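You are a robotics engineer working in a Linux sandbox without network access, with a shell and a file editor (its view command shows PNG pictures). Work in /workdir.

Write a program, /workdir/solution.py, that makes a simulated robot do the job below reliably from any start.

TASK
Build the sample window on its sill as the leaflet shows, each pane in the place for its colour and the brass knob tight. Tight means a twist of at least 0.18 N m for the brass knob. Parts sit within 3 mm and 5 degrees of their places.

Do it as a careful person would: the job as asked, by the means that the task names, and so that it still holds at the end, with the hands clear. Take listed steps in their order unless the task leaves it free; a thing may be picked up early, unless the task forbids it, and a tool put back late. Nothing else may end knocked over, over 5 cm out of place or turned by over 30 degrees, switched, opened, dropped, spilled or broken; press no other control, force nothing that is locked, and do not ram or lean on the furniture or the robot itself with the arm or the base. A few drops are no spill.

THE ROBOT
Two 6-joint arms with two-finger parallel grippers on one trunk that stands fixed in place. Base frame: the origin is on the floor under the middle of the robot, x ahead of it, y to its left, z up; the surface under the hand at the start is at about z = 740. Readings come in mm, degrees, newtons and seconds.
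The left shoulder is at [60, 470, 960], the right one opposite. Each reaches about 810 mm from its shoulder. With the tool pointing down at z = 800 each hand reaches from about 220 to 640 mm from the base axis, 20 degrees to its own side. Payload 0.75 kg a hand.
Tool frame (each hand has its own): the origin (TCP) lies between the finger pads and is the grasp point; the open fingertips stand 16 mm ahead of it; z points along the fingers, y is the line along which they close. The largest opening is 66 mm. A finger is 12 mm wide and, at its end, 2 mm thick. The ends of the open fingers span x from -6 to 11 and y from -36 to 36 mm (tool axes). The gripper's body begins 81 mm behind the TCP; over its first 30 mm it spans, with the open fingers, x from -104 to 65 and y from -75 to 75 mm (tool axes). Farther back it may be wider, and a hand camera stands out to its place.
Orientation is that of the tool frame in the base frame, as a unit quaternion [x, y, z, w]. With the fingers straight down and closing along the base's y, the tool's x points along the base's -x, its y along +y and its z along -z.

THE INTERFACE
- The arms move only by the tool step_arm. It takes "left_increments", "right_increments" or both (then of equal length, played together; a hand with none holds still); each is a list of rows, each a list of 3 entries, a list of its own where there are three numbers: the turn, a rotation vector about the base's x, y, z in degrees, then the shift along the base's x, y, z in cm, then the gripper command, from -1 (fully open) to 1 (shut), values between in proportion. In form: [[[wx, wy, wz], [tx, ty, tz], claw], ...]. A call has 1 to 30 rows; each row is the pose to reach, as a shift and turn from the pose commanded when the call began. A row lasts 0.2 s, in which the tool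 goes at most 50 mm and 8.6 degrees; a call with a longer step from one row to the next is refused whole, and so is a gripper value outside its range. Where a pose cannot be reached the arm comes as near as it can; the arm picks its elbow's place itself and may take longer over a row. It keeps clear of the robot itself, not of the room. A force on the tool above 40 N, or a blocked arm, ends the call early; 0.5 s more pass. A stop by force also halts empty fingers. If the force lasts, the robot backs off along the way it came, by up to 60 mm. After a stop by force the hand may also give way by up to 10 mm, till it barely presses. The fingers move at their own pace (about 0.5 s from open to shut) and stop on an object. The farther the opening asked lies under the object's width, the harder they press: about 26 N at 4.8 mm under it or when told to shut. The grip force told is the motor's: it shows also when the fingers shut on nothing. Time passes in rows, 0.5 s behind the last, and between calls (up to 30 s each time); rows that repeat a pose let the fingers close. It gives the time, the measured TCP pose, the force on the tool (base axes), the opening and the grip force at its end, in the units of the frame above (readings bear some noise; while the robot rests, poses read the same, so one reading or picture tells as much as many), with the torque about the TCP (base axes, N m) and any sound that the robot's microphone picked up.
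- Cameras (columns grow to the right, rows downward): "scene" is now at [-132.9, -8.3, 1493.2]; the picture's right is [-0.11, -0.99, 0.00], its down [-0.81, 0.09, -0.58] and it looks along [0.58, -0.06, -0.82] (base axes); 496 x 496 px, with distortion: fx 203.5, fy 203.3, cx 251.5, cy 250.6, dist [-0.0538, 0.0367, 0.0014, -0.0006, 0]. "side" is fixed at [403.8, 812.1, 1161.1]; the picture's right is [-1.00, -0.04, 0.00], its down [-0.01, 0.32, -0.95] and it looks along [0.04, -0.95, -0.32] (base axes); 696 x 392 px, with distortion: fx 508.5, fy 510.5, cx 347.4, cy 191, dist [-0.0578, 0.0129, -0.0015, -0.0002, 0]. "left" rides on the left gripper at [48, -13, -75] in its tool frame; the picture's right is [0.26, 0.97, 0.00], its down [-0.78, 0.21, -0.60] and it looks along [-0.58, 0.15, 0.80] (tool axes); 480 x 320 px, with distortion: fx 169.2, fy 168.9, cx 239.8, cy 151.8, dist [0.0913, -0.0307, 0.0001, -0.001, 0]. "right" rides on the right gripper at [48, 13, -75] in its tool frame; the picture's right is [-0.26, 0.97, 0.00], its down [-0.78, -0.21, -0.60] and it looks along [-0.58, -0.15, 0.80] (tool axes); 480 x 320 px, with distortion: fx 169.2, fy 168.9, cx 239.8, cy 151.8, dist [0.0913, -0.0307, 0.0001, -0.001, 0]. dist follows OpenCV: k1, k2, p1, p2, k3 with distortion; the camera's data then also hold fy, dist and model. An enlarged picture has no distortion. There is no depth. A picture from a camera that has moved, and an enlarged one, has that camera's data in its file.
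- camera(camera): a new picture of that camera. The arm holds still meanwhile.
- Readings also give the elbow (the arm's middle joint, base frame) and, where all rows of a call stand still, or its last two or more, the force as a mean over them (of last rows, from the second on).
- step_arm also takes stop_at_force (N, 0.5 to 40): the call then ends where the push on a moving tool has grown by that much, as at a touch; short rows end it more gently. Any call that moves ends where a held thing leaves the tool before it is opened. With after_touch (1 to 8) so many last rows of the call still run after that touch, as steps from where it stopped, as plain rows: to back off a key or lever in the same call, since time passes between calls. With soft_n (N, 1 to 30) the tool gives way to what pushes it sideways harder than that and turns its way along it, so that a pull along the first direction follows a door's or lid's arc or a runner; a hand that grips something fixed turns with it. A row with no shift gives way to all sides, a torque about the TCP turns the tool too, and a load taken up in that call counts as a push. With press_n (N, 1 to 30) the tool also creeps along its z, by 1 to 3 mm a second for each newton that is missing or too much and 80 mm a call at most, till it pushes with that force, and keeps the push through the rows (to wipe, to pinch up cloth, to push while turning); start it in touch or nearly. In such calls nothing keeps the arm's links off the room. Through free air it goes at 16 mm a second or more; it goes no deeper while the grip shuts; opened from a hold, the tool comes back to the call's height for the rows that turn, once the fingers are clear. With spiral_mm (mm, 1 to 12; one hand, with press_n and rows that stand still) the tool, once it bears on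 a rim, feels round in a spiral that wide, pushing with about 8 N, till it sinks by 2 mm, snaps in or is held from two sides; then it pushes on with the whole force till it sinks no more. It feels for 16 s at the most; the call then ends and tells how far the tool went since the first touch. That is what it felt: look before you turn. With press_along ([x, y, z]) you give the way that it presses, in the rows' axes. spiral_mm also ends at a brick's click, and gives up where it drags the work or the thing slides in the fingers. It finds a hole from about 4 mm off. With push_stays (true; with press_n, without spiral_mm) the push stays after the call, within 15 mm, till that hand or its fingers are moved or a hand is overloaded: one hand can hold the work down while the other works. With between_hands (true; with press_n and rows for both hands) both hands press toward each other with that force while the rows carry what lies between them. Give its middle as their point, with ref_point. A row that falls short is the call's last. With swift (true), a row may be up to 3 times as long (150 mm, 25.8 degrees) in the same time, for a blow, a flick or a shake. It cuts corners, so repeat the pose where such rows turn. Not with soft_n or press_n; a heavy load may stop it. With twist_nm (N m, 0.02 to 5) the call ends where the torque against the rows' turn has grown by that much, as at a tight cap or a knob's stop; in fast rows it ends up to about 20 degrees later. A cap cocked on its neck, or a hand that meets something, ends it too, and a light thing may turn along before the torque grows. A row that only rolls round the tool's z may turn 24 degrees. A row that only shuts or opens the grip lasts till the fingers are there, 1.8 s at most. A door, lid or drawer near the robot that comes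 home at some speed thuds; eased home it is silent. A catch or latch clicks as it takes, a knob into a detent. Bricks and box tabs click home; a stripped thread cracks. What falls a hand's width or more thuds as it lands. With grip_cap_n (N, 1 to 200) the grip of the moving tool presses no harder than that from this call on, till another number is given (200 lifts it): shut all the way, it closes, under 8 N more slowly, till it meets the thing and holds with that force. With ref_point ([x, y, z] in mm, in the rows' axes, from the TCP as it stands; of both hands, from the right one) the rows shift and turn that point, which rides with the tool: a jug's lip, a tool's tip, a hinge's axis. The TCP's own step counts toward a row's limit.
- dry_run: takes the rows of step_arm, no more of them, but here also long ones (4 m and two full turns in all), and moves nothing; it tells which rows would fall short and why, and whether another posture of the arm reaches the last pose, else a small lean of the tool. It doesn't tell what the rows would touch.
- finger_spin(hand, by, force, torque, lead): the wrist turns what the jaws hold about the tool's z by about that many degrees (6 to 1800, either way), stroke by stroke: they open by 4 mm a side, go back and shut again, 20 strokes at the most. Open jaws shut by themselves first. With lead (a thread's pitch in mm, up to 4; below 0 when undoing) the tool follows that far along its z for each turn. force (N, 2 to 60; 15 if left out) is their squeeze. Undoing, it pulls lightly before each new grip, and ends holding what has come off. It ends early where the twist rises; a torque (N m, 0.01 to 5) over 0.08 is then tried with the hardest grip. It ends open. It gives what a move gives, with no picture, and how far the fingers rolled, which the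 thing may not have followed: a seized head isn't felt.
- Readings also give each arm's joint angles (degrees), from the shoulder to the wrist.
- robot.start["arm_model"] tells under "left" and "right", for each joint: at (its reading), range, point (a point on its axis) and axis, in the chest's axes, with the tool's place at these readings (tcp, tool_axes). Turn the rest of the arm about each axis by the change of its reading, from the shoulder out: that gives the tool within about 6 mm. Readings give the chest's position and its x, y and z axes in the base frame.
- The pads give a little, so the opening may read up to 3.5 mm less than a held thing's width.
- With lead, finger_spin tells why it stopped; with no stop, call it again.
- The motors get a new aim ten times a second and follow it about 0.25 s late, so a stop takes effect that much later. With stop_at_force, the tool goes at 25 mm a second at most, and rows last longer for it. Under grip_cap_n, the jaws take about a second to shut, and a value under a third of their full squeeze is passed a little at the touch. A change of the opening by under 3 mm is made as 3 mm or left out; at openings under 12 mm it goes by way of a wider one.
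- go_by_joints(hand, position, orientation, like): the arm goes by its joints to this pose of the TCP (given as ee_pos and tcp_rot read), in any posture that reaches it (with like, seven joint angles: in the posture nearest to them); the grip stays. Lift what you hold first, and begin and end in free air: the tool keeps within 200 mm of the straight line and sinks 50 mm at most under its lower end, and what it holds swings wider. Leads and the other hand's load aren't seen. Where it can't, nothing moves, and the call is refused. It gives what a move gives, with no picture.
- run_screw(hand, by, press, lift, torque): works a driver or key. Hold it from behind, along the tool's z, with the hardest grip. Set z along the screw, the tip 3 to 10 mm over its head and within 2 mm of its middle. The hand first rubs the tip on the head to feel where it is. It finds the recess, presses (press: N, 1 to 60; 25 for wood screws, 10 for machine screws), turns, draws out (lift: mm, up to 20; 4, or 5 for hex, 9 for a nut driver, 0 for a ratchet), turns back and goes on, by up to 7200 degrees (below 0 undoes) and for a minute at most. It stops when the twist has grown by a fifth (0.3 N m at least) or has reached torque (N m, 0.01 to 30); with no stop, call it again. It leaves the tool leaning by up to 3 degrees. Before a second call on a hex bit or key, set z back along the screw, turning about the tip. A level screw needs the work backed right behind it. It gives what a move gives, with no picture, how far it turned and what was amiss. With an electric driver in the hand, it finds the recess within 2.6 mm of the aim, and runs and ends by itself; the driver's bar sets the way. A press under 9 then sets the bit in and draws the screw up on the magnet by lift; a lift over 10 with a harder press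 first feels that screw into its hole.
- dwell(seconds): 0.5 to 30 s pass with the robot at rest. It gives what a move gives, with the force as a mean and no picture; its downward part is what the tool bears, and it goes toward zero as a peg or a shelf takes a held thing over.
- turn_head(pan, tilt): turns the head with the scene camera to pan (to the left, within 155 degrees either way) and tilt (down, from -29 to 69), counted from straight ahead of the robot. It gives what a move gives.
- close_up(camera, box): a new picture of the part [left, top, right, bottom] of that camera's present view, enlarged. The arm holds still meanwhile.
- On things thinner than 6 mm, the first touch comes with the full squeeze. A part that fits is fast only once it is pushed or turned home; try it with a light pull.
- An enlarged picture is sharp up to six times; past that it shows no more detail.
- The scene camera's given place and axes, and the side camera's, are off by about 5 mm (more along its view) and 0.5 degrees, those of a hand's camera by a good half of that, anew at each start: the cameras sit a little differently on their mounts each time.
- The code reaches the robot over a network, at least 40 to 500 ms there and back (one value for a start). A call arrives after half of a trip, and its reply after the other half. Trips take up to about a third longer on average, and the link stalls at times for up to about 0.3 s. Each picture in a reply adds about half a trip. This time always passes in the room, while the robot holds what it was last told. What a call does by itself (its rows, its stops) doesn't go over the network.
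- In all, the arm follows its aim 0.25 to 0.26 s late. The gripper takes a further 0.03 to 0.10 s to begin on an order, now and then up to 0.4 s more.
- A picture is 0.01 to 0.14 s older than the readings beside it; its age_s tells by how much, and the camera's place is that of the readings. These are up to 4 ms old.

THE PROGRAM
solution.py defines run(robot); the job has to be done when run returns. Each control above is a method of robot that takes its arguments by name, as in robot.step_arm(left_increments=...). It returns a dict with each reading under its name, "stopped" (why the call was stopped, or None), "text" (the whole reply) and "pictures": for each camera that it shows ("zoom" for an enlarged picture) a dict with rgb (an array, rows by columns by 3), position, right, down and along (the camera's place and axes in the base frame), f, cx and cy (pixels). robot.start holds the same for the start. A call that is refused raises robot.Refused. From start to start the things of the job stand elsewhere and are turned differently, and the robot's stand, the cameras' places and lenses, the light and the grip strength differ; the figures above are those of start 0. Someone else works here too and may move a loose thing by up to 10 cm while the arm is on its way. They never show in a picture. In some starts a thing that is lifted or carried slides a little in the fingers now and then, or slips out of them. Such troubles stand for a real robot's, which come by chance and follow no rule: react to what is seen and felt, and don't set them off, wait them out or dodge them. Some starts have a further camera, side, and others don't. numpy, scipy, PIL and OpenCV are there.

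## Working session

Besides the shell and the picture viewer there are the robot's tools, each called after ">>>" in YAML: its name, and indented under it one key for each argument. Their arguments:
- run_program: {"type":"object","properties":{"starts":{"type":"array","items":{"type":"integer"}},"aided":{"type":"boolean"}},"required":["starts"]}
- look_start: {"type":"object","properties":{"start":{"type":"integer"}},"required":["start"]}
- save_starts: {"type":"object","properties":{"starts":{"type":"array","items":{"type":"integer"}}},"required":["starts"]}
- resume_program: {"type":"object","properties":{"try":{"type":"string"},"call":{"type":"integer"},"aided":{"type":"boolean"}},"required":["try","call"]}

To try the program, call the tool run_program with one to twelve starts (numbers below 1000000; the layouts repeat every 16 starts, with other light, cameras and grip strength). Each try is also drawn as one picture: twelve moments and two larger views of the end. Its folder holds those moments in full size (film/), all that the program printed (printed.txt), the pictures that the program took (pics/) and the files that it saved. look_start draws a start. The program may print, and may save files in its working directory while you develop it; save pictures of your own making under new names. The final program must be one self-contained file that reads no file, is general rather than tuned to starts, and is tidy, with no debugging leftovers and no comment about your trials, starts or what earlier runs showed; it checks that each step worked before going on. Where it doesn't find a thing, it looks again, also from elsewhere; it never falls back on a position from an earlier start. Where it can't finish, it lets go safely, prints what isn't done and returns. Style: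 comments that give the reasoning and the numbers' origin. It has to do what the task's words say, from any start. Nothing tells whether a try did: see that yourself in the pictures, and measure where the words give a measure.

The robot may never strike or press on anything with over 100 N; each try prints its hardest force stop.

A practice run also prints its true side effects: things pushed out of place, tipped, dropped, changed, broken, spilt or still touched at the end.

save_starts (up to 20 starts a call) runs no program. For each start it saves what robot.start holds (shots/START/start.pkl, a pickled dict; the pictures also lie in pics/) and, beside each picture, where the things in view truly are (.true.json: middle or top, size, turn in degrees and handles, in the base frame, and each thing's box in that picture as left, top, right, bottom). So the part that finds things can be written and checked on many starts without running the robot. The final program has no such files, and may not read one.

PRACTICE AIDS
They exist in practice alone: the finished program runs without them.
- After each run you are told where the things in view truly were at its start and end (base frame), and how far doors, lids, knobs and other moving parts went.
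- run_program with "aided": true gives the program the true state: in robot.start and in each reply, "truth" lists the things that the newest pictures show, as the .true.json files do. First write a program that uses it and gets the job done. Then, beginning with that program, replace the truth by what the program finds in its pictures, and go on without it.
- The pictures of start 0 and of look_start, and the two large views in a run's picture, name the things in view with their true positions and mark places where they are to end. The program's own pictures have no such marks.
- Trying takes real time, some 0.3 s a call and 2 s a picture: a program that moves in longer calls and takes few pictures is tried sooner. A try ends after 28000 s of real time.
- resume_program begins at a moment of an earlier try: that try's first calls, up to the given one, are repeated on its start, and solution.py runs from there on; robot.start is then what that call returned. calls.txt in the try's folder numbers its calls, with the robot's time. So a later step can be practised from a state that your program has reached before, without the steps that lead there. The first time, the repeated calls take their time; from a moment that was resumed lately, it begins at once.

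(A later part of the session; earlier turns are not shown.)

```bash
cd /workdir && grep -v '^$' runs/028_start42/printed.txt | cut -c1-220
```

```text
back 1026.3 [  0.51   1.03 -44.93  -0.23   0.2   -0.26] [8.4, 4.9, 1.4] [-0.03 -1.45 -0.95  0.22  0.25  0.3 ]
jumped 1027.1 [  0.51   1.03 -44.93  -0.23   0.2   -0.26] [6.8, 5.0, 0.4] [-0.01 -1.49 -0.85  0.11  0.28  0.16]
jumped 1028.1 [  0.44   1.03 -45.    -0.23   0.2   -0.26] [6.1, 5.0, 0.6] [-0.01 -1.5  -0.82  0.11  0.26  0.14]
at 1031.3 [ 1.39  0.36 -0.15 -0.1   0.25  0.13] [-6.0, -4.2, -4.2] [ 0.03 -1.49 -0.91  0.36  0.18  0.09]
jumped 1032.1 [ 1.07  0.14 -0.54 -0.01  0.2   0.1 ] [-2.9, -2.2, -2.3] [ 0.03 -1.44 -0.89  0.06  0.29  0.15]
jumped 1032.9 [ 0.68 -0.03 -0.58 -0.01  0.2   0.09] [-3.1, -1.3, -1.7] [-0.01 -1.56 -0.69  0.11  0.16  0.02]
   #759 step_arm stopped in row 1 (right hand): the force on the tool changed by as much as was asked; the commanded pose now lies on the row's line, as far along as the tool got ["stopped in row 1 (right hand): the forc
stopped 1033.9 [ 1.98 -0.31  0.26  0.14  0.25  0.05] [14.0, 9.7, 2.9] [ 0.01 -1.49 -0.88  0.11  0.23  0.12]
jumped 1034.7 [ 2.29 -0.18  0.53  0.15  0.25  0.05] [-9.5, -6.1, -4.2] [ 0.01 -1.44 -1.05  0.11  0.32  0.2 ]
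slid 1037.1 [  0.08   0.45 -19.71  -0.27   0.1   -0.17] [-10.6, -7.9, -4.2] [-0.03 -1.68 -0.52  0.21 -0.14  0.14]
slid 1039.4 [ 0.5  -0.19  0.45  0.11  0.07 -0.16] [15.5, 11.5, 2.9] [-0.03 -1.43 -0.91  0.22  0.27  0.39]
   #763 step_arm stopped in row 1 (right hand): the force on the tool changed by as much as was asked; the commanded pose now lies on the row's line, as far along as the tool got ["stopped in row 1 (right hand): the forc
stopped 1040.3 [-0.11 -0.31  0.06  0.2   0.02 -0.2 ] [11.2, 8.0, 3.7] [-0.02 -1.49 -0.81  0.19  0.16  0.26]
jumped 1041.2 [-0.04 -0.31  0.13  0.2   0.02 -0.2 ] [-3.1, -2.1, -2.8] [-0.02 -1.49 -0.82  0.19  0.17  0.27]
slid 1043.6 [ -3.08  -0.91 -22.95   0.22   0.1   -0.28] [-7.2, -5.2, -2.8] [-0.05 -1.62  0.3   0.28 -0.29 -0.16]
slid 1046.0 [ 0.62 -0.07  0.32  0.15 -0.03  0.1 ] [5.2, 4.8, 1.6] [-0.01 -1.32 -0.76  0.15  0.27  0.17]
   #767 step_arm stopped in row 2 (right hand): the force on the tool changed by as much as was asked; the commanded pose now lies on the row's line, as far along as the tool got ["stopped in row 2 (right hand): the forc
stopped 1047.1 [ 0.96 -1.03 -0.17  0.45 -0.11 -0.13] [11.2, 9.0, 2.6] [-0.02 -1.49 -0.53  0.17  0.1   0.11]
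jumped 1048.0 [ 0.98 -0.95 -0.05  0.35 -0.05 -0.09] [-14.1, -9.2, -4.9] [-0.04 -1.58 -0.35  0.22 -0.05 -0.  ]
slid 1050.4 [  0.98  -0.06 -20.04  -0.04   0.13  -0.3 ] [13.3, 9.3, 2.5] [ 0.02 -1.55 -0.47  0.3   0.03  0.45]
slid 1053.0 [-0.23  0.64 -0.82 -0.1   0.14  0.29] [1.6, 1.9, -0.8] [ 0.01 -1.38 -0.5   0.31 -0.12 -0.09]
shut 1054.6 [-0.33  0.35 -0.86 -0.07  0.11  0.11] [-7.7, -5.5, -0.2] [ 0.01 -1.44 -0.39  0.28 -0.13  0.06]
jumped 1055.4 [-0.36  0.63 -0.97 -0.06  0.11  0.11] [-15.4, -11.0, 0.6] [ 0.   -1.38 -0.68  0.24  0.03  0.15]
open 1057.0 [-0.47  0.55 -1.15 -0.1   0.09  0.01] [-7.3, -5.1, -2.4] [ 0.02 -1.46 -0.5   0.22 -0.09  0.19]
```

```bash
cd /workdir; ls; wc -l src/*; cat dev/mk.sh dev/build.sh dev/t_a.py dev/ed.py
```

```text
__pycache__
dev
pics
runs
shots
solution.py
src
start0
   141 src/a_base.py
   138 src/b_shapes.py
   183 src/c_edges.py
   196 src/d_world.py
   196 src/e_rig.py
   251 src/f_find.py
   424 src/g_plan.py
   431 src/h_job.py
  1960 total
#!/bin/bash
# usage: mk.sh tail upto [state.pkl]
cd /workdir; python3 - "$2" "$3" > /tmp/state.py <<'P'
import sys,zlib,base64,pickle
print('UPTO =',sys.argv[1])
if sys.argv[2]:
    b=open(sys.argv[2],'rb').read(); print('STATE =',repr(base64.b64encode(zlib.compress(b)).decode())); print('call',pickle.loads(b)['call'],file=sys.stderr)
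else: print('STATE = None')
P
dev/build.sh dev/devtools.py dev/layouts.py /tmp/state.py $1
#!/bin/bash
# usage: build.sh tail-file...
cd /workdir; cat src/[a-y]_*.py "$@" > solution.py; python3 -m py_compile solution.py && wc -l solution.py

import traceback
def run(robot):
    tap = Tap(robot); TAP[0] = tap
    try:
        if STATE: job = load_state(tap, STATE)
        else:
            job = Job(tap); job.wake(); job.at = 0
        for k, step in enumerate(job.steps()):
            if k < job.at: continue
            if k >= UPTO: break
            job.at = k; save_state(job, tap, '%02d' % k); job.attempt(*step)
        save_state(job, tap, 'end')
    except Exception: traceback.print_exc(file=__import__('sys').stdout)
    dump(tap); print('\n' * 3000)
def edit(path, *pairs):
    path='/workdir/src/'+path if '/' not in path else path
    s=open(path).read()
    for a,b in pairs:
        if isinstance(a,tuple):
            i=s.index(a[0]); j=s.index(a[1],i) if a[1] else len(s); s=s[:i]+b+s[j:]
        else:
            assert s.count(a)==1,(path,a,s.count(a)); s=s.replace(a,b)
    open(path,'w').write(s)
```

```bash
cd /workdir; cat src/a_base.py src/b_shapes.py
```

```text
"""Builds the sample window: posts, lower panes, bars, upper panes, head rail, knob.

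The parts fit within about half a millimetre, but the arms are soft and lie degrees away from
their readings. So one filter estimates the errors of arms and cameras together with the pose of
every part, from the parts' edges in close-ups, and each move is aimed through that estimate.
Lengths are mm and angles radians unless a name or comment says degrees.
"""
import itertools

import cv2
import numpy as np
from scipy import ndimage
from scipy.spatial import ConvexHull
from scipy.spatial.transform import Rotation

# ---------------------------------------------------------------- rigid motions

DEG = np.pi / 180


def norm(v, axis=None):
    return np.linalg.norm(v, axis=axis)


def unit(v):
    return np.asarray(v, float) / norm(v)


def frame(place=(0, 0, 0), axes=None):
    pose = np.eye(4)
    pose[:3, 3] = place
    if axes is not None:
        pose[:3, :3] = axes
    return pose


def turn(axis, angle):
    pose = np.eye(4)
    i, j = {'x': (1, 2), 'y': (2, 0), 'z': (0, 1)}[axis]
    pose[i, i] = pose[j, j] = np.cos(angle)
    pose[j, i] = np.sin(angle)
    pose[i, j] = -pose[j, i]
    return pose


def inv(pose):
    return frame(-pose[:3, :3].T @ pose[:3, 3], pose[:3, :3].T)


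def apply(pose, points):
    return np.asarray(points, float) @ pose[:3, :3].T + pose[:3, 3]


def raised(pose, height):
    return frame((0, 0, height)) @ pose


def backed(pose, distance):
    return pose @ frame((0, 0, -distance))


def nudge(step):
    """The pose for a shift and a rotation vector."""
    return frame(step[:3], cv2.Rodrigues(np.array(step[3:], float))[0])


def gap(a, b):
    """Shift and rotation vector from pose a to pose b, in a's axes."""
    d = inv(a) @ b
    return np.r_[d[:3, 3], Rotation.from_matrix(d[:3, :3]).as_rotvec()]


def adjoint(pose):
    """Maps a small motion in the pose's own axes to the same motion about the base origin."""
    out = np.zeros((6, 6))
    out[:3, :3] = out[3:, 3:] = pose[:3, :3]
    out[:3, 3:] = np.cross(pose[:3, 3], pose[:3, :3].T).T
    return out


def spread(shift, degrees):
    """Six standard deviations from a shift and an angle, each one number or three."""
    return np.r_[np.ones(3) * shift, np.ones(3) * degrees * DEG]


# ---------------------------------------------------------------- the arms' kinematics

# Link lengths and ranges are those of robot.start["arm_model"], whose third joint is fixed. The
# elbow's and the wrist's ranges end here 7 or 8 degrees before they are straight.
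SIDES = {'left': 1, 'right': -1}
OTHER = {'left': 'right', 'right': 'left'}
UPPER_ARM, FOREARM, HAND = (59.55, 0, 300), 300, 199.74
LOWEST = np.radians([-175, -104, 18, -175, 8, -175])
HIGHEST = np.radians([175, 70, 178, 175, 126, 175])
JOINT_AXES = 'zyyzyz'
JOINT_STEPS = [frame(p) for p in ((0, 0, 0), (0, 0, 0), UPPER_ARM, (0, 0, FOREARM), (0, 0, 0), (0, 0, 0))]
TOOL_STEP = frame((0, 0, HAND))


def shoulder(hand):
    return np.array([60, 470 * SIDES[hand], 960.])


def chain(hand, q):
    """The frames behind each of the six joints, then the tool's."""
    pose, frames = frame(shoulder(hand)), []
    for step, axis, angle in zip(JOINT_STEPS, JOINT_AXES, q):
        pose = pose @ step @ turn(axis, angle)
        frames.append(pose)
    return frames + [pose @ TOOL_STEP]


def forward(hand, q):
    return chain(hand, q)[-1]


def inverse(hand, pose):
    """Joint angles (elbow up, wrist not flipped) for a tool pose or many; NaN where too far."""
    x, y, z = (pose[..., :3, 3] - HAND * pose[..., :3, 2] - shoulder(hand)).T
    upper, skew = norm(UPPER_ARM), np.arctan2(UPPER_ARM[0], UPPER_ARM[2])
    cosine = (x * x + y * y + z * z - upper ** 2 - FOREARM ** 2) / (2 * upper * FOREARM)
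    bend, waist = np.arccos(np.where(np.abs(cosine) <= 1, cosine, np.nan)), np.arctan2(y, x)
    slope = np.arctan2(np.hypot(x, y), z) + bend - np.arctan2(FOREARM * np.sin(bend), upper + FOREARM * cosine)
    # The tool's axes along the base's, then along the forearm's, which slopes that far from upright.
    x, y, z = pose[..., 0, :3].T, pose[..., 1, :3].T, pose[..., 2, :3].T
    x, y = np.cos(waist) * x + np.sin(waist) * y, np.cos(waist) * y - np.sin(waist) * x
    x, z = np.cos(slope) * x - np.sin(slope) * z, np.sin(slope) * x + np.cos(slope) * z
    return np.array([waist, slope - bend - skew, bend + skew, np.arctan2(y[2], x[2]),
                     np.arccos(np.clip(z[2], -1, 1)), np.arctan2(z[1], -z[0])]).T


def joint_room(q):
    """Angle left to the nearest end of a range, the stretched elbow or the straight wrist."""
    return np.nan_to_num(np.minimum(q - LOWEST, HIGHEST - q).min(-1), nan=-1)


def pointing(place, heading, tilt):
    """A tool pose that leans by tilt from straight down toward the heading."""
    return frame(place) @ turn('z', heading) @ turn('y', np.pi - tilt)


# ---------------------------------------------------------------- shapes

TABLE = 740
# Rough colours under even light; only the steps between neighbouring colours are compared.
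COLOURS = {'table': (105, 103, 105), 'wood': (160, 110, 68), 'white': (215, 207, 203),
           'dark': (42, 42, 45), 'hole': (70, 45, 28), 'brass': (190, 150, 60),
           'robot': (45, 43, 43), 'finger': (40, 38, 38), 'unknown': (120, 115, 105),
           'bronze': (120, 65, 40), 'green': (50, 140, 70), 'frosted': (205, 200, 205),
           'blue': (50, 85, 180), 'red': (180, 48, 50)}
OPACITY = {'bronze': .5, 'green': .5, 'frosted': .75, 'blue': .55}


class Solid:
    """A convex piece of one material, with its face planes and edges."""

    def __init__(self, corners, stuff):
        self.corners, self.stuff = np.array(corners, float), stuff
        hull = ConvexHull(self.corners)
        _, first = np.unique(np.round(hull.equations, 4) + 0., axis=0, return_index=True)
        self.planes = hull.equations[np.sort(first)]
        on = (np.abs(self.corners @ self.planes[:, :3].T + self.planes[:, 3]) < 1e-3).astype(int)
        self.edges = np.argwhere(np.triu(on @ on.T >= 2, 1))
        low, high = self.corners.min(0), self.corners.max(0)
        self.middle, self.half = (low + high) / 2, (high - low) / 2


def box(xs, ys, zs, stuff):
    return Solid(list(itertools.product(xs, ys, zs)), stuff)


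def loft(sections, stuff):
    """A solid through rectangles, each given as (x range, y range, z)."""
    return Solid([(x, y, z) for xs, ys, z in sections for x in xs for y in ys], stuff)


def lathe(x, profile, stuff, sides=16):
    """A round solid about the vertical through x, from (radius, z) pairs."""
    mean = 2 / (1 + np.cos(np.pi / sides))
    return Solid([(x + mean * r * np.cos(a), mean * r * np.sin(a), z)
                  for r, z in profile for a in np.arange(sides) * 2 * np.pi / sides], stuff)


def pm(size, middle=0):
    return middle - size, middle + size


# The parts' sizes were measured in close-ups. In every part x runs along the window's width,
# y through it and z up; a post's origin is its shoulder, the sill's and the blocks' their top.
PITCH, POST, TENON, GROOVE = 124, 147, 22, 3.15
DOWEL, STUD = 14, 30


def post(core, top):
    return [box(pm(13), (GROOVE, 12), (0, POST), 'white'), box(pm(13), (-12, -GROOVE), (0, POST), 'white'),
            box(core, pm(GROOVE), (0, POST), 'white'), top,
            loft([(pm(6), pm(7.5), 0), (pm(6), pm(7.5), 2 - TENON), (pm(4), pm(5.5), -TENON)], 'wood')]


SHAPES = {
    'sill': [box(pm(170), pm(50), (-30, -27), 'dark'), box(pm(165), pm(45), (-27, 0), 'wood'),
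             box(pm(PITCH), pm(GROOVE), (-1, .02), 'hole')]
    + [box(pm(6.5, x), pm(8), (-1, .02), 'hole') for x in (-PITCH, 0, PITCH)],
    'post block': [box(pm(40), pm(105), (-28, 0), 'wood')],
    'pane block': [box(pm(65), pm(100), (-20, 0), 'wood')]
    + [box(pm(58), pm(3, y), (-1, .02), 'hole') for y in (-75, -25, 25, 75)],
    'stile': post((-13, 6), lathe(0, [(4, POST), (4, POST + DOWEL - 2.7), (2.3, POST + DOWEL)], 'wood')),
    'mullion': post(pm(6), lathe(0, [(3, POST), (3, POST + STUD)], 'brass')),
    'bar': [box(pm(48.3), (3, 10), pm(8), 'white'), box(pm(48.3), (-10, -3), pm(8), 'white'),
            box(pm(48.3), pm(3), pm(4.5), 'white'),
            box((48.3, 55.5), pm(2.5), pm(4.5), 'wood'), box((-55.5, -48.3), pm(2.5), pm(4.5), 'wood')],
    'rail': [box(pm(145), pm(14), pm(9), 'white')]
    + [lathe(x, [(r, 8), (r, 9.02)], 'hole', 8) for x, r in ((-PITCH, 4.45), (0, 3.6), (PITCH, 4.45))],
    'knob': [lathe(0, [(10, 0), (10, 7.5)], 'brass'), lathe(0, [(13.7, 7.5), (13.7, 21.6), (10.8, 23.5)], 'brass')],
    'level': [box(pm(225), pm(11), (0, 52), 'red')],
    'leaflet': [loft([(pm(210), pm(96), 0), (pm(210), (73, 77), 245)], 'white')],
}
for tint in OPACITY:
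    SHAPES[tint] = [loft([(pm(53), pm(2.5), -36), (pm(55.5), pm(2.5), -33.5),
                          (pm(55.5), pm(2.5), 33.5), (pm(53), pm(2.5), 36)], tint)]
TABLE_TOP = box((165, 1000), pm(750), (700, TABLE), 'table')
DECK = box((-300, 157), pm(700), (700, 883), 'robot')

# The gripper in its tool frame, measured in pictures of it; a finger's y counts from its pad.
FINGER_TIP = [((-4.2, 5.85), (-.3, 1.1), 16), ((-18.5, 14), (3.6, 19.4), -25)]
FINGER_ROOT = [((-20, 15), (3.6, 20), -25), ((-28, 26), (4, 26), -36), ((-26, 22), (5, 27), -48),
               ((-20, 20), (7, 27), -72)]
FINGER_BOXES = [((-6, 7), (0, 3.5), (11, 16)), ((-8.5, 8.5), (0, 6.5), (4, 11)), ((-12, 10.5), (0, 11), (-6, 4)),
                ((-16, 13), (2, 16), (-16, -6)), ((-20, 16), (3, 20), (-26, -16)), ((-24, 20), (4, 23), (-30, -26)),
                ((-27, 24), (4, 25), (-34, -30)), ((-28, 26), (4, 27), (-48, -34)), ((-21, 21), (6, 27), (-72, -48))]
HAND_BODY = [box((-35, 28), pm(76), (-95, -69), 'robot'), box((-40, 25), pm(26), (-135, -95), 'robot'),
             box(pm(35), pm(35), (-225, -135), 'robot'), box((-112, -35), pm(26), (-137, -87), 'robot')]
LENS_BOX = {hand: box((25, 68), pm(16, -15 * side), (-98, -70), 'robot') for hand, side in SIDES.items()}
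ARM_LINKS = {1: box((-30, 80), pm(32), (0, 320), 'robot'), 2: box(pm(32), pm(32), (-30, FOREARM), 'robot')}
FINGER_SOLIDS = [loft(FINGER_TIP, 'finger'), loft(FINGER_ROOT, 'robot')]
FINGER_BLOCKS = [box(*b, 'robot') for b in FINGER_BOXES]


def fingers(tool, opening, solids):
    """(pose, solid) of both fingers; the second is the mirror image of the first."""
    pad = frame((0, opening / 2, 0))
    return [(pose, s) for pose in (tool @ pad, tool @ np.diag([1., -1, 1, 1]) @ pad) for s in solids]


class Boxes:
    """Oriented boxes, for clearance tests."""

    def __init__(self, middle, axes, half):
        self.middle, self.axes, self.half = middle, axes, half

    @classmethod
    def of(cls, pieces):
        pieces = [(pose, s) for pose, s in pieces if s.stuff != 'hole']
        return cls(np.array([apply(pose, s.middle) for pose, s in pieces]).reshape(-1, 3),
                   np.array([pose[:3, :3] for pose, _ in pieces]).reshape(-1, 3, 3),
                   np.array([s.half for _, s in pieces]).reshape(-1, 3))

    def at(self, pose):
        return Boxes(apply(pose, self.middle), pose[:3, :3] @ self.axes, self.half)

    def __add__(self, other):
        return Boxes(*(np.concatenate([getattr(self, k), getattr(other, k)]) for k in ('middle', 'axes', 'half')))

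    def clearance(self, other, enough=40):
        """A lower bound of the distance (separating axes), negative if they overlap."""
        offset = other.middle[None] - self.middle[:, None]
        outside = np.abs(np.einsum('abi,bij->abj', offset, other.axes)) - other.half
        i, j = np.nonzero(norm(np.maximum(outside, 0), 2) - norm(self.half, 1)[:, None] < enough)
        if not len(i):
            return enough
        a, b = self.axes[i].transpose(0, 2, 1), other.axes[j].transpose(0, 2, 1)
        u, v = a[:, :, None], b[:, None]
        across = (u[..., [1, 2, 0]] * v[..., [2, 0, 1]] - u[..., [2, 0, 1]] * v[..., [1, 2, 0]]).reshape(-1, 9, 3)
        ways = np.concatenate([a, b, across / np.maximum(norm(across, 2), 1e-3)[..., None]], 1)
        apart = (np.abs(ways @ offset[i, j][..., None]) - np.abs(ways @ self.axes[i]) @ self.half[i][..., None]
                 - np.abs(ways @ other.axes[j]) @ other.half[j][..., None])
        return min(enough, apart.max(1).min())
```

```bash
cd /workdir; cat src/c_edges.py src/d_world.py
```

```text
# ---------------------------------------------------------------- edges in pictures

def camera_pose(picture):
    axes = np.array([picture['right'], picture['down'], picture['along']]).T
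    return frame(picture['position'], Rotation.from_matrix(axes).as_matrix())


def project(picture, camera, points):
    seen = apply(inv(camera), points)
    return seen[..., :2] / np.maximum(seen[..., 2:], 1e-3) * picture['f'] + [picture['cx'], picture['cy']]


def rays(picture, camera, pixels):
    flat = (pixels - [picture['cx'], picture['cy']]) / picture['f']
    ways = np.c_[flat, np.ones(len(flat))] @ camera[:3, :3].T
    return ways / norm(ways, 1)[:, None]


def cast(scene, eye, ways):
    """Traces rays through (name, pose, solid) pieces.

    Gives depth, piece and normal of the first hit, the colour seen, and the first opaque piece.
    """
    count = len(ways)
    depth, piece, normal = np.full((2, count), np.inf), np.full((2, count), -1), np.zeros((2, count, 3))
    for k, (_, pose, solid) in enumerate(scene):
        centre = apply(pose, solid.middle) - eye
        near = np.flatnonzero(centre @ centre - (ways @ centre) ** 2 < solid.half @ solid.half)
        if not len(near):
            continue
        faces = solid.planes[:, :3] @ pose[:3, :3].T
        slant = ways[near] @ faces.T
        slant[np.abs(slant) < 1e-12] = 1e-12
        along = -(solid.planes[:, 3] + faces @ (eye - pose[:3, 3])) / slant
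        entries = np.where(slant < 0, along, -np.inf)
        entry, layer = entries.max(1), int(solid.stuff in OPACITY)
        hit = (entry < np.where(slant > 0, along, np.inf).min(1)) & (entry > 0) & (entry < depth[layer, near])
        i = near[hit]
        depth[layer, i], piece[layer, i], normal[layer, i] = entry[hit], k, faces[entries.argmax(1)[hit]]
    glass = depth[1] < depth[0]
    colours = np.array([COLOURS[s.stuff] for _, _, s in scene] + [COLOURS['unknown']], float)
    cover = (np.array([OPACITY.get(s.stuff, 1) for _, _, s in scene] + [0])[piece[1]] * glass)[:, None]
    colour = colours[piece[0]] * (.74 + .26 * normal[0, :, 2:]) * (1 - cover) + .85 * cover * colours[piece[1]]
    first = glass.astype(int), np.arange(count)
    return depth[first], piece[first], normal[first], colour, piece[0]


def edge_points(picture, camera, scene, names, spacing=7):
    """Points on the named things' edges, spacing pixels apart: place, direction, piece, edge."""
    size, found = np.array(picture['rgb'].shape[1::-1]), [np.zeros((0, 8))]
    for k, (name, pose, solid) in enumerate(scene):
        if name not in names:
            continue
        corners = apply(pose, solid.corners)
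        depth, pixels = apply(inv(camera), corners)[:, 2], project(picture, camera, corners)
        if depth.max() < 10 or depth.min() > 10 and ((pixels.max(0) < 0) | (pixels.min(0) > size)).any():
            continue
        for e, (a, b) in enumerate(solid.edges):
            length = norm(pixels[a] - pixels[b])
            if length < 2.5:
                continue
            n = int(np.clip(length / spacing, 1, 300))
            t = (np.arange(n) + .5) / n
            if min(depth[a], depth[b]) > 10:
                t = t * depth[a] / (t * depth[a] + (1 - t) * depth[b])
            line = corners[b] - corners[a]
            found.append(np.c_[corners[a] + t[:, None] * line, np.tile([*unit(line), k, e], (n, 1))])
    found = np.vstack(found)
    pixels = project(picture, camera, found[:, :3])
    ahead = apply(inv(camera), found[:, :3])[:, 2] > 15
    return found[ahead & (pixels > 5).all(1) & (pixels < size - 6).all(1)]


def visible_edges(picture, camera, scene, names):
    """Those edge points that should show, with their pixel, normal and expected colour step."""
    found = edge_points(picture, camera, scene, names)
    points, own, eye = found[:, :3], found[:, 6].astype(int), camera[:3, 3]
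    pixels = project(picture, camera, points)
    along = project(picture, camera, points + .1 * found[:, 3:6]) - pixels
    across = along[:, ::-1] * [1, -1] / (norm(along, 1)[:, None] + 1e-12)
    # Four rays across each point tell what lies on both sides, and whether that is wide enough.
    probes = np.vstack([pixels + k * across for k in (-2.5, -.3, .3, 2.5)])
    depth, piece, normal, colour, behind = (a.reshape(4, len(points), *a.shape[1:])
                                            for a in cast(scene, eye, rays(picture, camera, probes)))
    distance = norm(points - eye, 1)
    close = .5 + 6 * distance / picture['f']
    labels = {}
    surface = np.array([labels.setdefault((n, s.stuff), len(labels)) for n, _, s in scene] + [-1])[piece]
    stuffs = np.array([s.stuff for _, _, s in scene] + ['unknown'])
    facing = (normal[:-1] * normal[1:]).sum(2)
    same = surface[1] == surface[2]
    jump = np.abs(np.minimum(depth[1], 1e5) - np.minimum(depth[2], 1e5)) > 2 * close
    shows = (((piece[1:3] == own) & (np.abs(depth[1:3] - distance) < close)).any(0)
             & (depth[1:3].min(0) > distance - close) & (surface[0] == surface[1]) & (surface[2] == surface[3])
             & (~same | ((facing[1] < .75) | jump) & (facing[0] > .9) & (facing[2] > .9) & (stuffs[own] != 'finger'))
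             & ~(stuffs[piece] == 'robot').any(0))
    edges = dict(point=points, pixel=pixels, across=across, piece=own, line=own * 1000 + found[:, 7],
                 step=np.log(colour[3] / colour[0]), vague=(stuffs[behind] == 'unknown').any(0))
    return {k: v[shows] for k, v in edges.items()}


# Log colour as brightness, red against blue, and green against both.
OPPONENTS = np.array([[1, 1, 1], [1.5, 0, -1.5], [-1, 2, -1]]).T / 3


def edge_matches(picture, edges, doubt, keep=5):
    """The likeliest picture edges across each point (doubt: pixels): offsets and weights."""
    reach = int(np.clip(3 * doubt.max() + 2, 5, 70))
    steps = np.arange(-reach - 3, reach + 4.)
    line = edges['pixel'][:, None] + steps[:, None] * edges['across'][:, None]
    along, image, profile = edges['across'][:, None, ::-1] * [1, -1], picture['rgb'].astype(np.float32), 0
    for k in range(-2, 3):
        at = (line + k * along).astype(np.float32)
        profile += cv2.remap(image, at[..., 0], at[..., 1], cv2.INTER_LINEAR, borderMode=cv2.BORDER_REPLICATE) / 5
    slope = norm(profile[:, 3:-1] - profile[:, 1:-3], 2)
    before, here, after = slope[:, :-2], slope[:, 1:-1], slope[:, 2:]
    offset = steps[3:-3] + .5 * (before - after) / np.minimum(before - 2 * here + after, -1e-6)
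    log = np.log(profile + 6)
    step = (log[:, 5:-1] + log[:, 6:] - log[:, 1:-5] - log[:, :-6]) / 2 @ OPPONENTS
    expected = (edges['step'] @ OPPONENTS)[:, None]
    # Shading changes brightness much more than hue; an unknown background leaves both open.
    width = ([.25, .06, .04] + [.25, .35, .35] * np.abs(expected) + edges['vague'][:, None, None] * [.6, .4, .3])
    contrast = norm(step * [1, 2, 2], 2)
    weight = ((here > before) & (here >= after)) * np.exp(-.5 * (((step - expected) / width) ** 2).sum(2))
    weight *= contrast ** 2 / (contrast ** 2 + .08 ** 2) * here ** 2 / (here ** 2 + 8 ** 2)
    best = np.argsort(-weight * np.exp(-.5 * (steps[3:-3] / (2 * doubt[:, None] + 3)) ** 2), 1)[:, :keep]
    return np.take_along_axis(offset, best, 1), np.take_along_axis(weight, best, 1)


def edge_slopes(picture, camera, edges):
    """How far each point moves across its edge (pixels) per small motion about the base origin."""
    seen, across = apply(inv(camera), edges['point']), edges['across']
    push = np.c_[across, -(across * seen[:, :2]).sum(1) / seen[:, 2]] * picture['f'] / seen[:, 2:] @ camera[:3, :3].T
    return np.c_[push, np.cross(edges['point'], push)]


class EdgeFit:
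    """Robust fit of a state with unit prior to edge points that each have several matches."""
    STRAY = .03  # weight of the guess that none of a point's matches is its edge

    def __init__(self, slopes, offsets, weights, share, noise, prior):
        self.slopes, self.offsets, self.weights = slopes, offsets, weights
        self.share, self.noise, self.prior = share, noise, prior

    def likeness(self, moved, width, rows=slice(None)):
        return self.weights[rows] * np.exp(-.5 * ((moved[..., None] - self.offsets[rows]) / width[:, None]) ** 2)

    def merit(self, moved, width, rows=slice(None)):
        return (self.share[rows] * np.log1p(self.likeness(moved, width, rows).sum(-1) / self.STRAY)).sum(-1)

    def value(self, state):
        return self.merit(self.slopes @ state, 1.5 * self.noise) - .5 * norm(state - self.prior) ** 2

    def settle(self, state, blurs):
        """Reweighted least squares from coarse to fine: state, information, matched share."""
        for blur in blurs:
            width = np.hypot(self.noise, blur)
            trust = self.likeness(self.slopes @ state, width)
            trust /= trust.sum(1, keepdims=True) + self.STRAY
            gain = self.share / width ** 2
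            information = np.eye(len(state)) + (self.slopes.T * gain * trust.sum(1)) @ self.slopes
            state = np.linalg.solve(information, self.prior + self.slopes.T @ (gain * (trust * self.offsets).sum(1)))
        return state, information, trust.sum(1)

    def solve(self, groups, rng):
        """Settles from where it stands, then from random starts within each group of directions."""
        best = self.settle(np.zeros(len(self.prior)), (2, 1.4, 1, .5, 0, 0))
        for ways in groups:
            slopes = self.slopes @ ways
            doubt = norm(slopes, 1)
            rows = rng.permutation(np.flatnonzero(doubt > 1.5))[:250]
            if len(rows) < 5:
                continue
            start, tries = best[0], rng.normal(size=(1200, ways.shape[1])) * rng.uniform(.3, 1.5, (1200, 1))
            merits = self.merit(self.slopes[rows] @ start + tries @ slopes[rows].T,
                                np.hypot(self.noise, .25 * doubt)[rows], rows) - .5 * (tries ** 2).sum(1)
            for k in np.argsort(-merits)[:5]:
                found = self.settle(start + ways @ tries[k], [b * doubt for b in (.25, .18, .12, .07, .04, .02, 0, 0)])
                if self.value(found[0]) > self.value(best[0]):
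                    best = found
        return best


# ---------------------------------------------------------------- the estimate of robot and parts

# Errors of one arm and their size before any picture: its joints' zeros (the wrist's make up most
# of the stated 2 to 6 degrees), their give under gravity, their play (which changes with each
# move), the seat of its fingers and that of its camera.
ARM_ERRORS = {'zero': np.radians([1, .6, .6, 2, 2, 2.5]), 'flex': np.full(6, .4 * DEG), 'play': np.full(6, .07 * DEG),
              'tool': spread(1.5, .3), 'mount': spread(2.2, .3)}
PADS = (2.2, 0, 0)  # "the tool" here is the TCP shifted to the pads' middle line
PARTS = {'sill': 'sill', 'post block': 'post block', 'pane block': 'pane block', 'mullion': 'mullion',
         'near stile': 'stile', 'far stile': 'stile', 'first bar': 'bar', 'second bar': 'bar',
         'rail': 'rail', 'knob': 'knob', 'leaflet': 'leaflet', 'level': 'level', **{tint: tint for tint in OPACITY}}
STILES, BARS, OBSTACLES = ('far stile', 'near stile'), ('first bar', 'second bar'), {'leaflet', 'level'}


class World:
    """A Kalman filter over the robot's errors and the parts' poses.

    A part's pose is kept relative to its carrier: the table (None), a hand or another part.
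    """

    def __init__(self):
        sizes = {'scene': spread(4, .5)}
        sizes.update({(hand, k): v for hand in SIDES for k, v in ARM_ERRORS.items()})
        self.errors = {key: np.zeros(6) for key in sizes}
        self.errors.update({(hand, 'tool'): np.r_[PADS, 0, 0, 0] for hand in SIDES})
        sizes.update({name: spread(1, 1) for name in PARTS})
        self.slot = {key: slice(6 * i, 6 * i + 6) for i, key in enumerate(sizes)}
        self.cov = np.diag(np.concatenate(list(sizes.values())) ** 2)
        self.carrier, self.relative, self.free_spots = {}, {}, []
        self.joints, self.opening, self.mount, self.scene_camera = {}, {}, {}, None
        self.table = box((330, 680), pm(480), (TABLE - 20, TABLE), 'table')  # within reach; measured later
        self.rng = np.random.default_rng(0)

    def snapshot(self):
        return {key: getattr(self, key).copy() for key in ('errors', 'cov', 'carrier', 'relative')}

    def restore(self, snapshot):
        vars(self).update({key: value.copy() for key, value in snapshot.items()})

    def bent_chain(self, hand, q):
        """The arm's true frames at these readings, the joints' motions and gravity's levers."""
        frames = chain(hand, q)
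        axes = np.array([f[:3, 'xyz'.index(a)] for f, a in zip(frames, JOINT_AXES)])
        pivots = np.array([f[:3, 3] for f in frames[:6]])
        levers = np.cross(axes, backed(frames[6], HAND / 2)[:3, 3] - pivots)[:, 2] / 500
        e = {k: self.errors[hand, k] for k in ARM_ERRORS}
        *frames, tcp = chain(hand, q + e['zero'] + e['play'] + e['flex'] * levers)
        return frames + [tcp @ nudge(e['tool'])], np.c_[np.cross(pivots, axes), axes].T, levers

    def locate(self, name, joints=None):
        """Pose of a hand or part, and its motion about the base origin per change of the state."""
        if name is None:
            return np.eye(4), np.zeros((6, len(self.cov)))
        if name in SIDES:
            frames, motions, levers = self.bent_chain(name, (joints or self.joints)[name])
            slopes = np.zeros((6, len(self.cov)))
            slopes[:, self.slot[name, 'tool']] = adjoint(frames[6])
            slopes[:, self.slot[name, 'zero']] = slopes[:, self.slot[name, 'play']] = motions
            slopes[:, self.slot[name, 'flex']] = motions * levers
            return frames[6], slopes
        pose, slopes = self.locate(self.carrier[name], joints)
        pose = pose @ self.relative[name]
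        slopes[:, self.slot[name]] += adjoint(pose)
        return pose, slopes

    def camera(self, camera, joints=None):
        if camera == 'scene':
            key, (pose, slopes) = 'scene', self.locate(None)
            pose = self.scene_camera
        else:
            key, (pose, slopes) = (camera, 'mount'), self.locate(camera, joints)
            pose = pose @ inv(nudge(self.errors[camera, 'tool'])) @ self.mount[camera]
            slopes[:, self.slot[camera, 'tool']] = 0
        pose = pose @ nudge(self.errors[key])
        slopes[:, self.slot[key]] += adjoint(pose)
        return pose, slopes

    def pose(self, name):
        return self.locate(name)[0]

    def doubt(self, name, against):
        """Standard deviations of a part's pose relative to another, in its own axes."""
        pose, slopes = self.locate(name)
        slopes = adjoint(inv(pose)) @ (slopes - self.locate(against)[1])
        return np.sqrt(np.diag(slopes @ self.cov @ slopes.T))

    def readings_for(self, hand, pose):
        """The joint readings at which the tool truly has this pose; NaN if it is too far."""
        q = inverse(hand, pose)
        for _ in range(4):
            if np.isnan(q).any():
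                break
            q = inverse(hand, pose @ inv(self.bent_chain(hand, q)[0][6]) @ forward(hand, q))
        return q

    def put(self, name, carrier, relative, sizes):
        """Starts a part's estimate afresh."""
        self.carrier[name], self.relative[name] = carrier, relative
        self.cov[self.slot[name]] = self.cov[:, self.slot[name]] = 0
        self.loosen(name, sizes)

    def load_of(self, carrier):
        return [name for name, its in self.carrier.items() if its == carrier]

    def forget(self, name):
        for part in self.load_of(name):
            self.forget(part)
        del self.carrier[name], self.relative[name]

    def loosen(self, name, sizes, about=np.eye(4)):
        """Adds doubt to a part's pose, about and along the axes of a frame in the part."""
        root = adjoint(about) * sizes
        self.cov[self.slot[name], self.slot[name]] += root @ root.T

    def hand_to(self, name, carrier):
        """Changes a part's carrier and keeps what is known of its pose."""
        (pose, slopes), (base, base_slopes) = self.locate(name), self.locate(carrier)
        change = np.eye(len(self.cov))
        change[self.slot[name]] = adjoint(inv(pose)) @ (slopes - base_slopes)
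        self.cov = change @ self.cov @ change.T
        self.carrier[name], self.relative[name] = carrier, inv(base) @ pose
        self.loosen(name, spread(.02, .01))

    def moved(self, hand, q):
        """Takes new joint readings; the farther the arm went, the less is known of its play."""
        if hand in self.joints:
            kept, slot = np.exp(-np.abs(q - self.joints[hand]).max() / (30 * DEG)), self.slot[hand, 'play']
            self.errors[hand, 'play'] *= kept
            self.cov[slot] *= kept
            self.cov[:, slot] *= kept
            self.cov[slot, slot] += np.diag(ARM_ERRORS['play'] ** 2 * (1 - kept ** 2))
        self.joints[hand] = q

    def held(self, hand):
        return next(iter(self.load_of(hand)), None)

    def pieces(self, names, joints=None):
        poses = {name: self.locate(name, joints)[0] for name in names}
        return [(name, pose, s) for name, pose in poses.items() for s in SHAPES[PARTS[name]]]

    def scene(self, picture):
        """All that a picture may show, as (name, pose, solid)."""
        scene = [('table', np.eye(4), self.table), ('deck', np.eye(4), DECK)] + self.pieces(self.carrier, picture['joints'])
        for hand in SIDES:
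            frames = self.bent_chain(hand, picture['joints'][hand])[0]
            own = hand == picture['camera']
            scene += [(hand if own and s.stuff == 'finger' else 'robot', pose, s)
                      for pose, s in fingers(frames[6], picture['opening'][hand], FINGER_SOLIDS)]
            if not own:
                scene += [('robot', frames[6], s) for s in HAND_BODY + [LENS_BOX[hand]]]
                scene += [('robot', frames[k], s) for k, s in ARM_LINKS.items()]
        return scene

    def measure(self, picture, names, root):
        """One picture's edge points as rows of the fit; root spans the present doubt."""
        camera, camera_slopes = self.camera(picture['camera'], picture['joints'])
        scene = self.scene(picture)
        edges = visible_edges(picture, camera, scene, names)
        if not len(edges['point']):
            return None
        owners, push = np.array([name for name, _, _ in scene])[edges['piece']], edge_slopes(picture, camera, edges)
        slopes = -push @ camera_slopes
        for name in set(owners):
            slopes[owners == name] += push[owners == name] @ self.locate(name, picture['joints'])[1]
        # Points of one line share its error; the shapes themselves are good to some 0.15 mm.
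        _, line, count = np.unique(edges['line'], return_inverse=True, return_counts=True)
        noise = np.hypot(.6, np.where(owners == picture['camera'], .6, .15) * norm(push[:, :3], 1))
        return (slopes, *edge_matches(picture, edges, norm(slopes @ root, 1)), count[line] ** -.5, noise, owners)

    def absorb(self, pictures, names=None):
        """Fits the state to the pictures. Gives, per part, its edge points and the share matched."""
        names = set(self.carrier) - OBSTACLES | set(SIDES) if names is None else set(names)
        root = np.linalg.cholesky(self.cov)
        unroot, total, doubt = np.linalg.inv(root), np.zeros(len(root)), root
        groups = [np.linalg.qr((self.camera(c)[1] @ root).T)[0] for c in sorted({p['camera'] for p in pictures})]
        groups += [np.linalg.qr(unroot[:, self.slot[name]])[0] for name in self.carrier if name in names]
        for attempt in range(6):
            rows = [r for r in (self.measure(p, names, doubt) for p in pictures) if r]
            if not rows:
                return {}
            slopes, offsets, weights, share, noise, owners = (np.concatenate(c) for c in zip(*rows))
            fit = EdgeFit(slopes @ root, offsets, weights, share, noise, -total)
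            step, information, matched = fit.solve(groups if attempt == 0 else [], self.rng)
            total += step
            change = root @ step
            for key in self.errors:
                self.errors[key] = self.errors[key] + change[self.slot[key]]
            for name in self.relative:
                self.relative[name] = self.relative[name] @ nudge(change[self.slot[name]])
            doubt = root @ np.linalg.cholesky(np.linalg.inv(information))
            if np.percentile(np.abs(fit.slopes @ step), 98) < 1.5:
                break
        self.cov = doubt @ doubt.T
        return {name: ((owners == name).sum(), matched[owners == name].mean()) for name in map(str, set(owners))}
```

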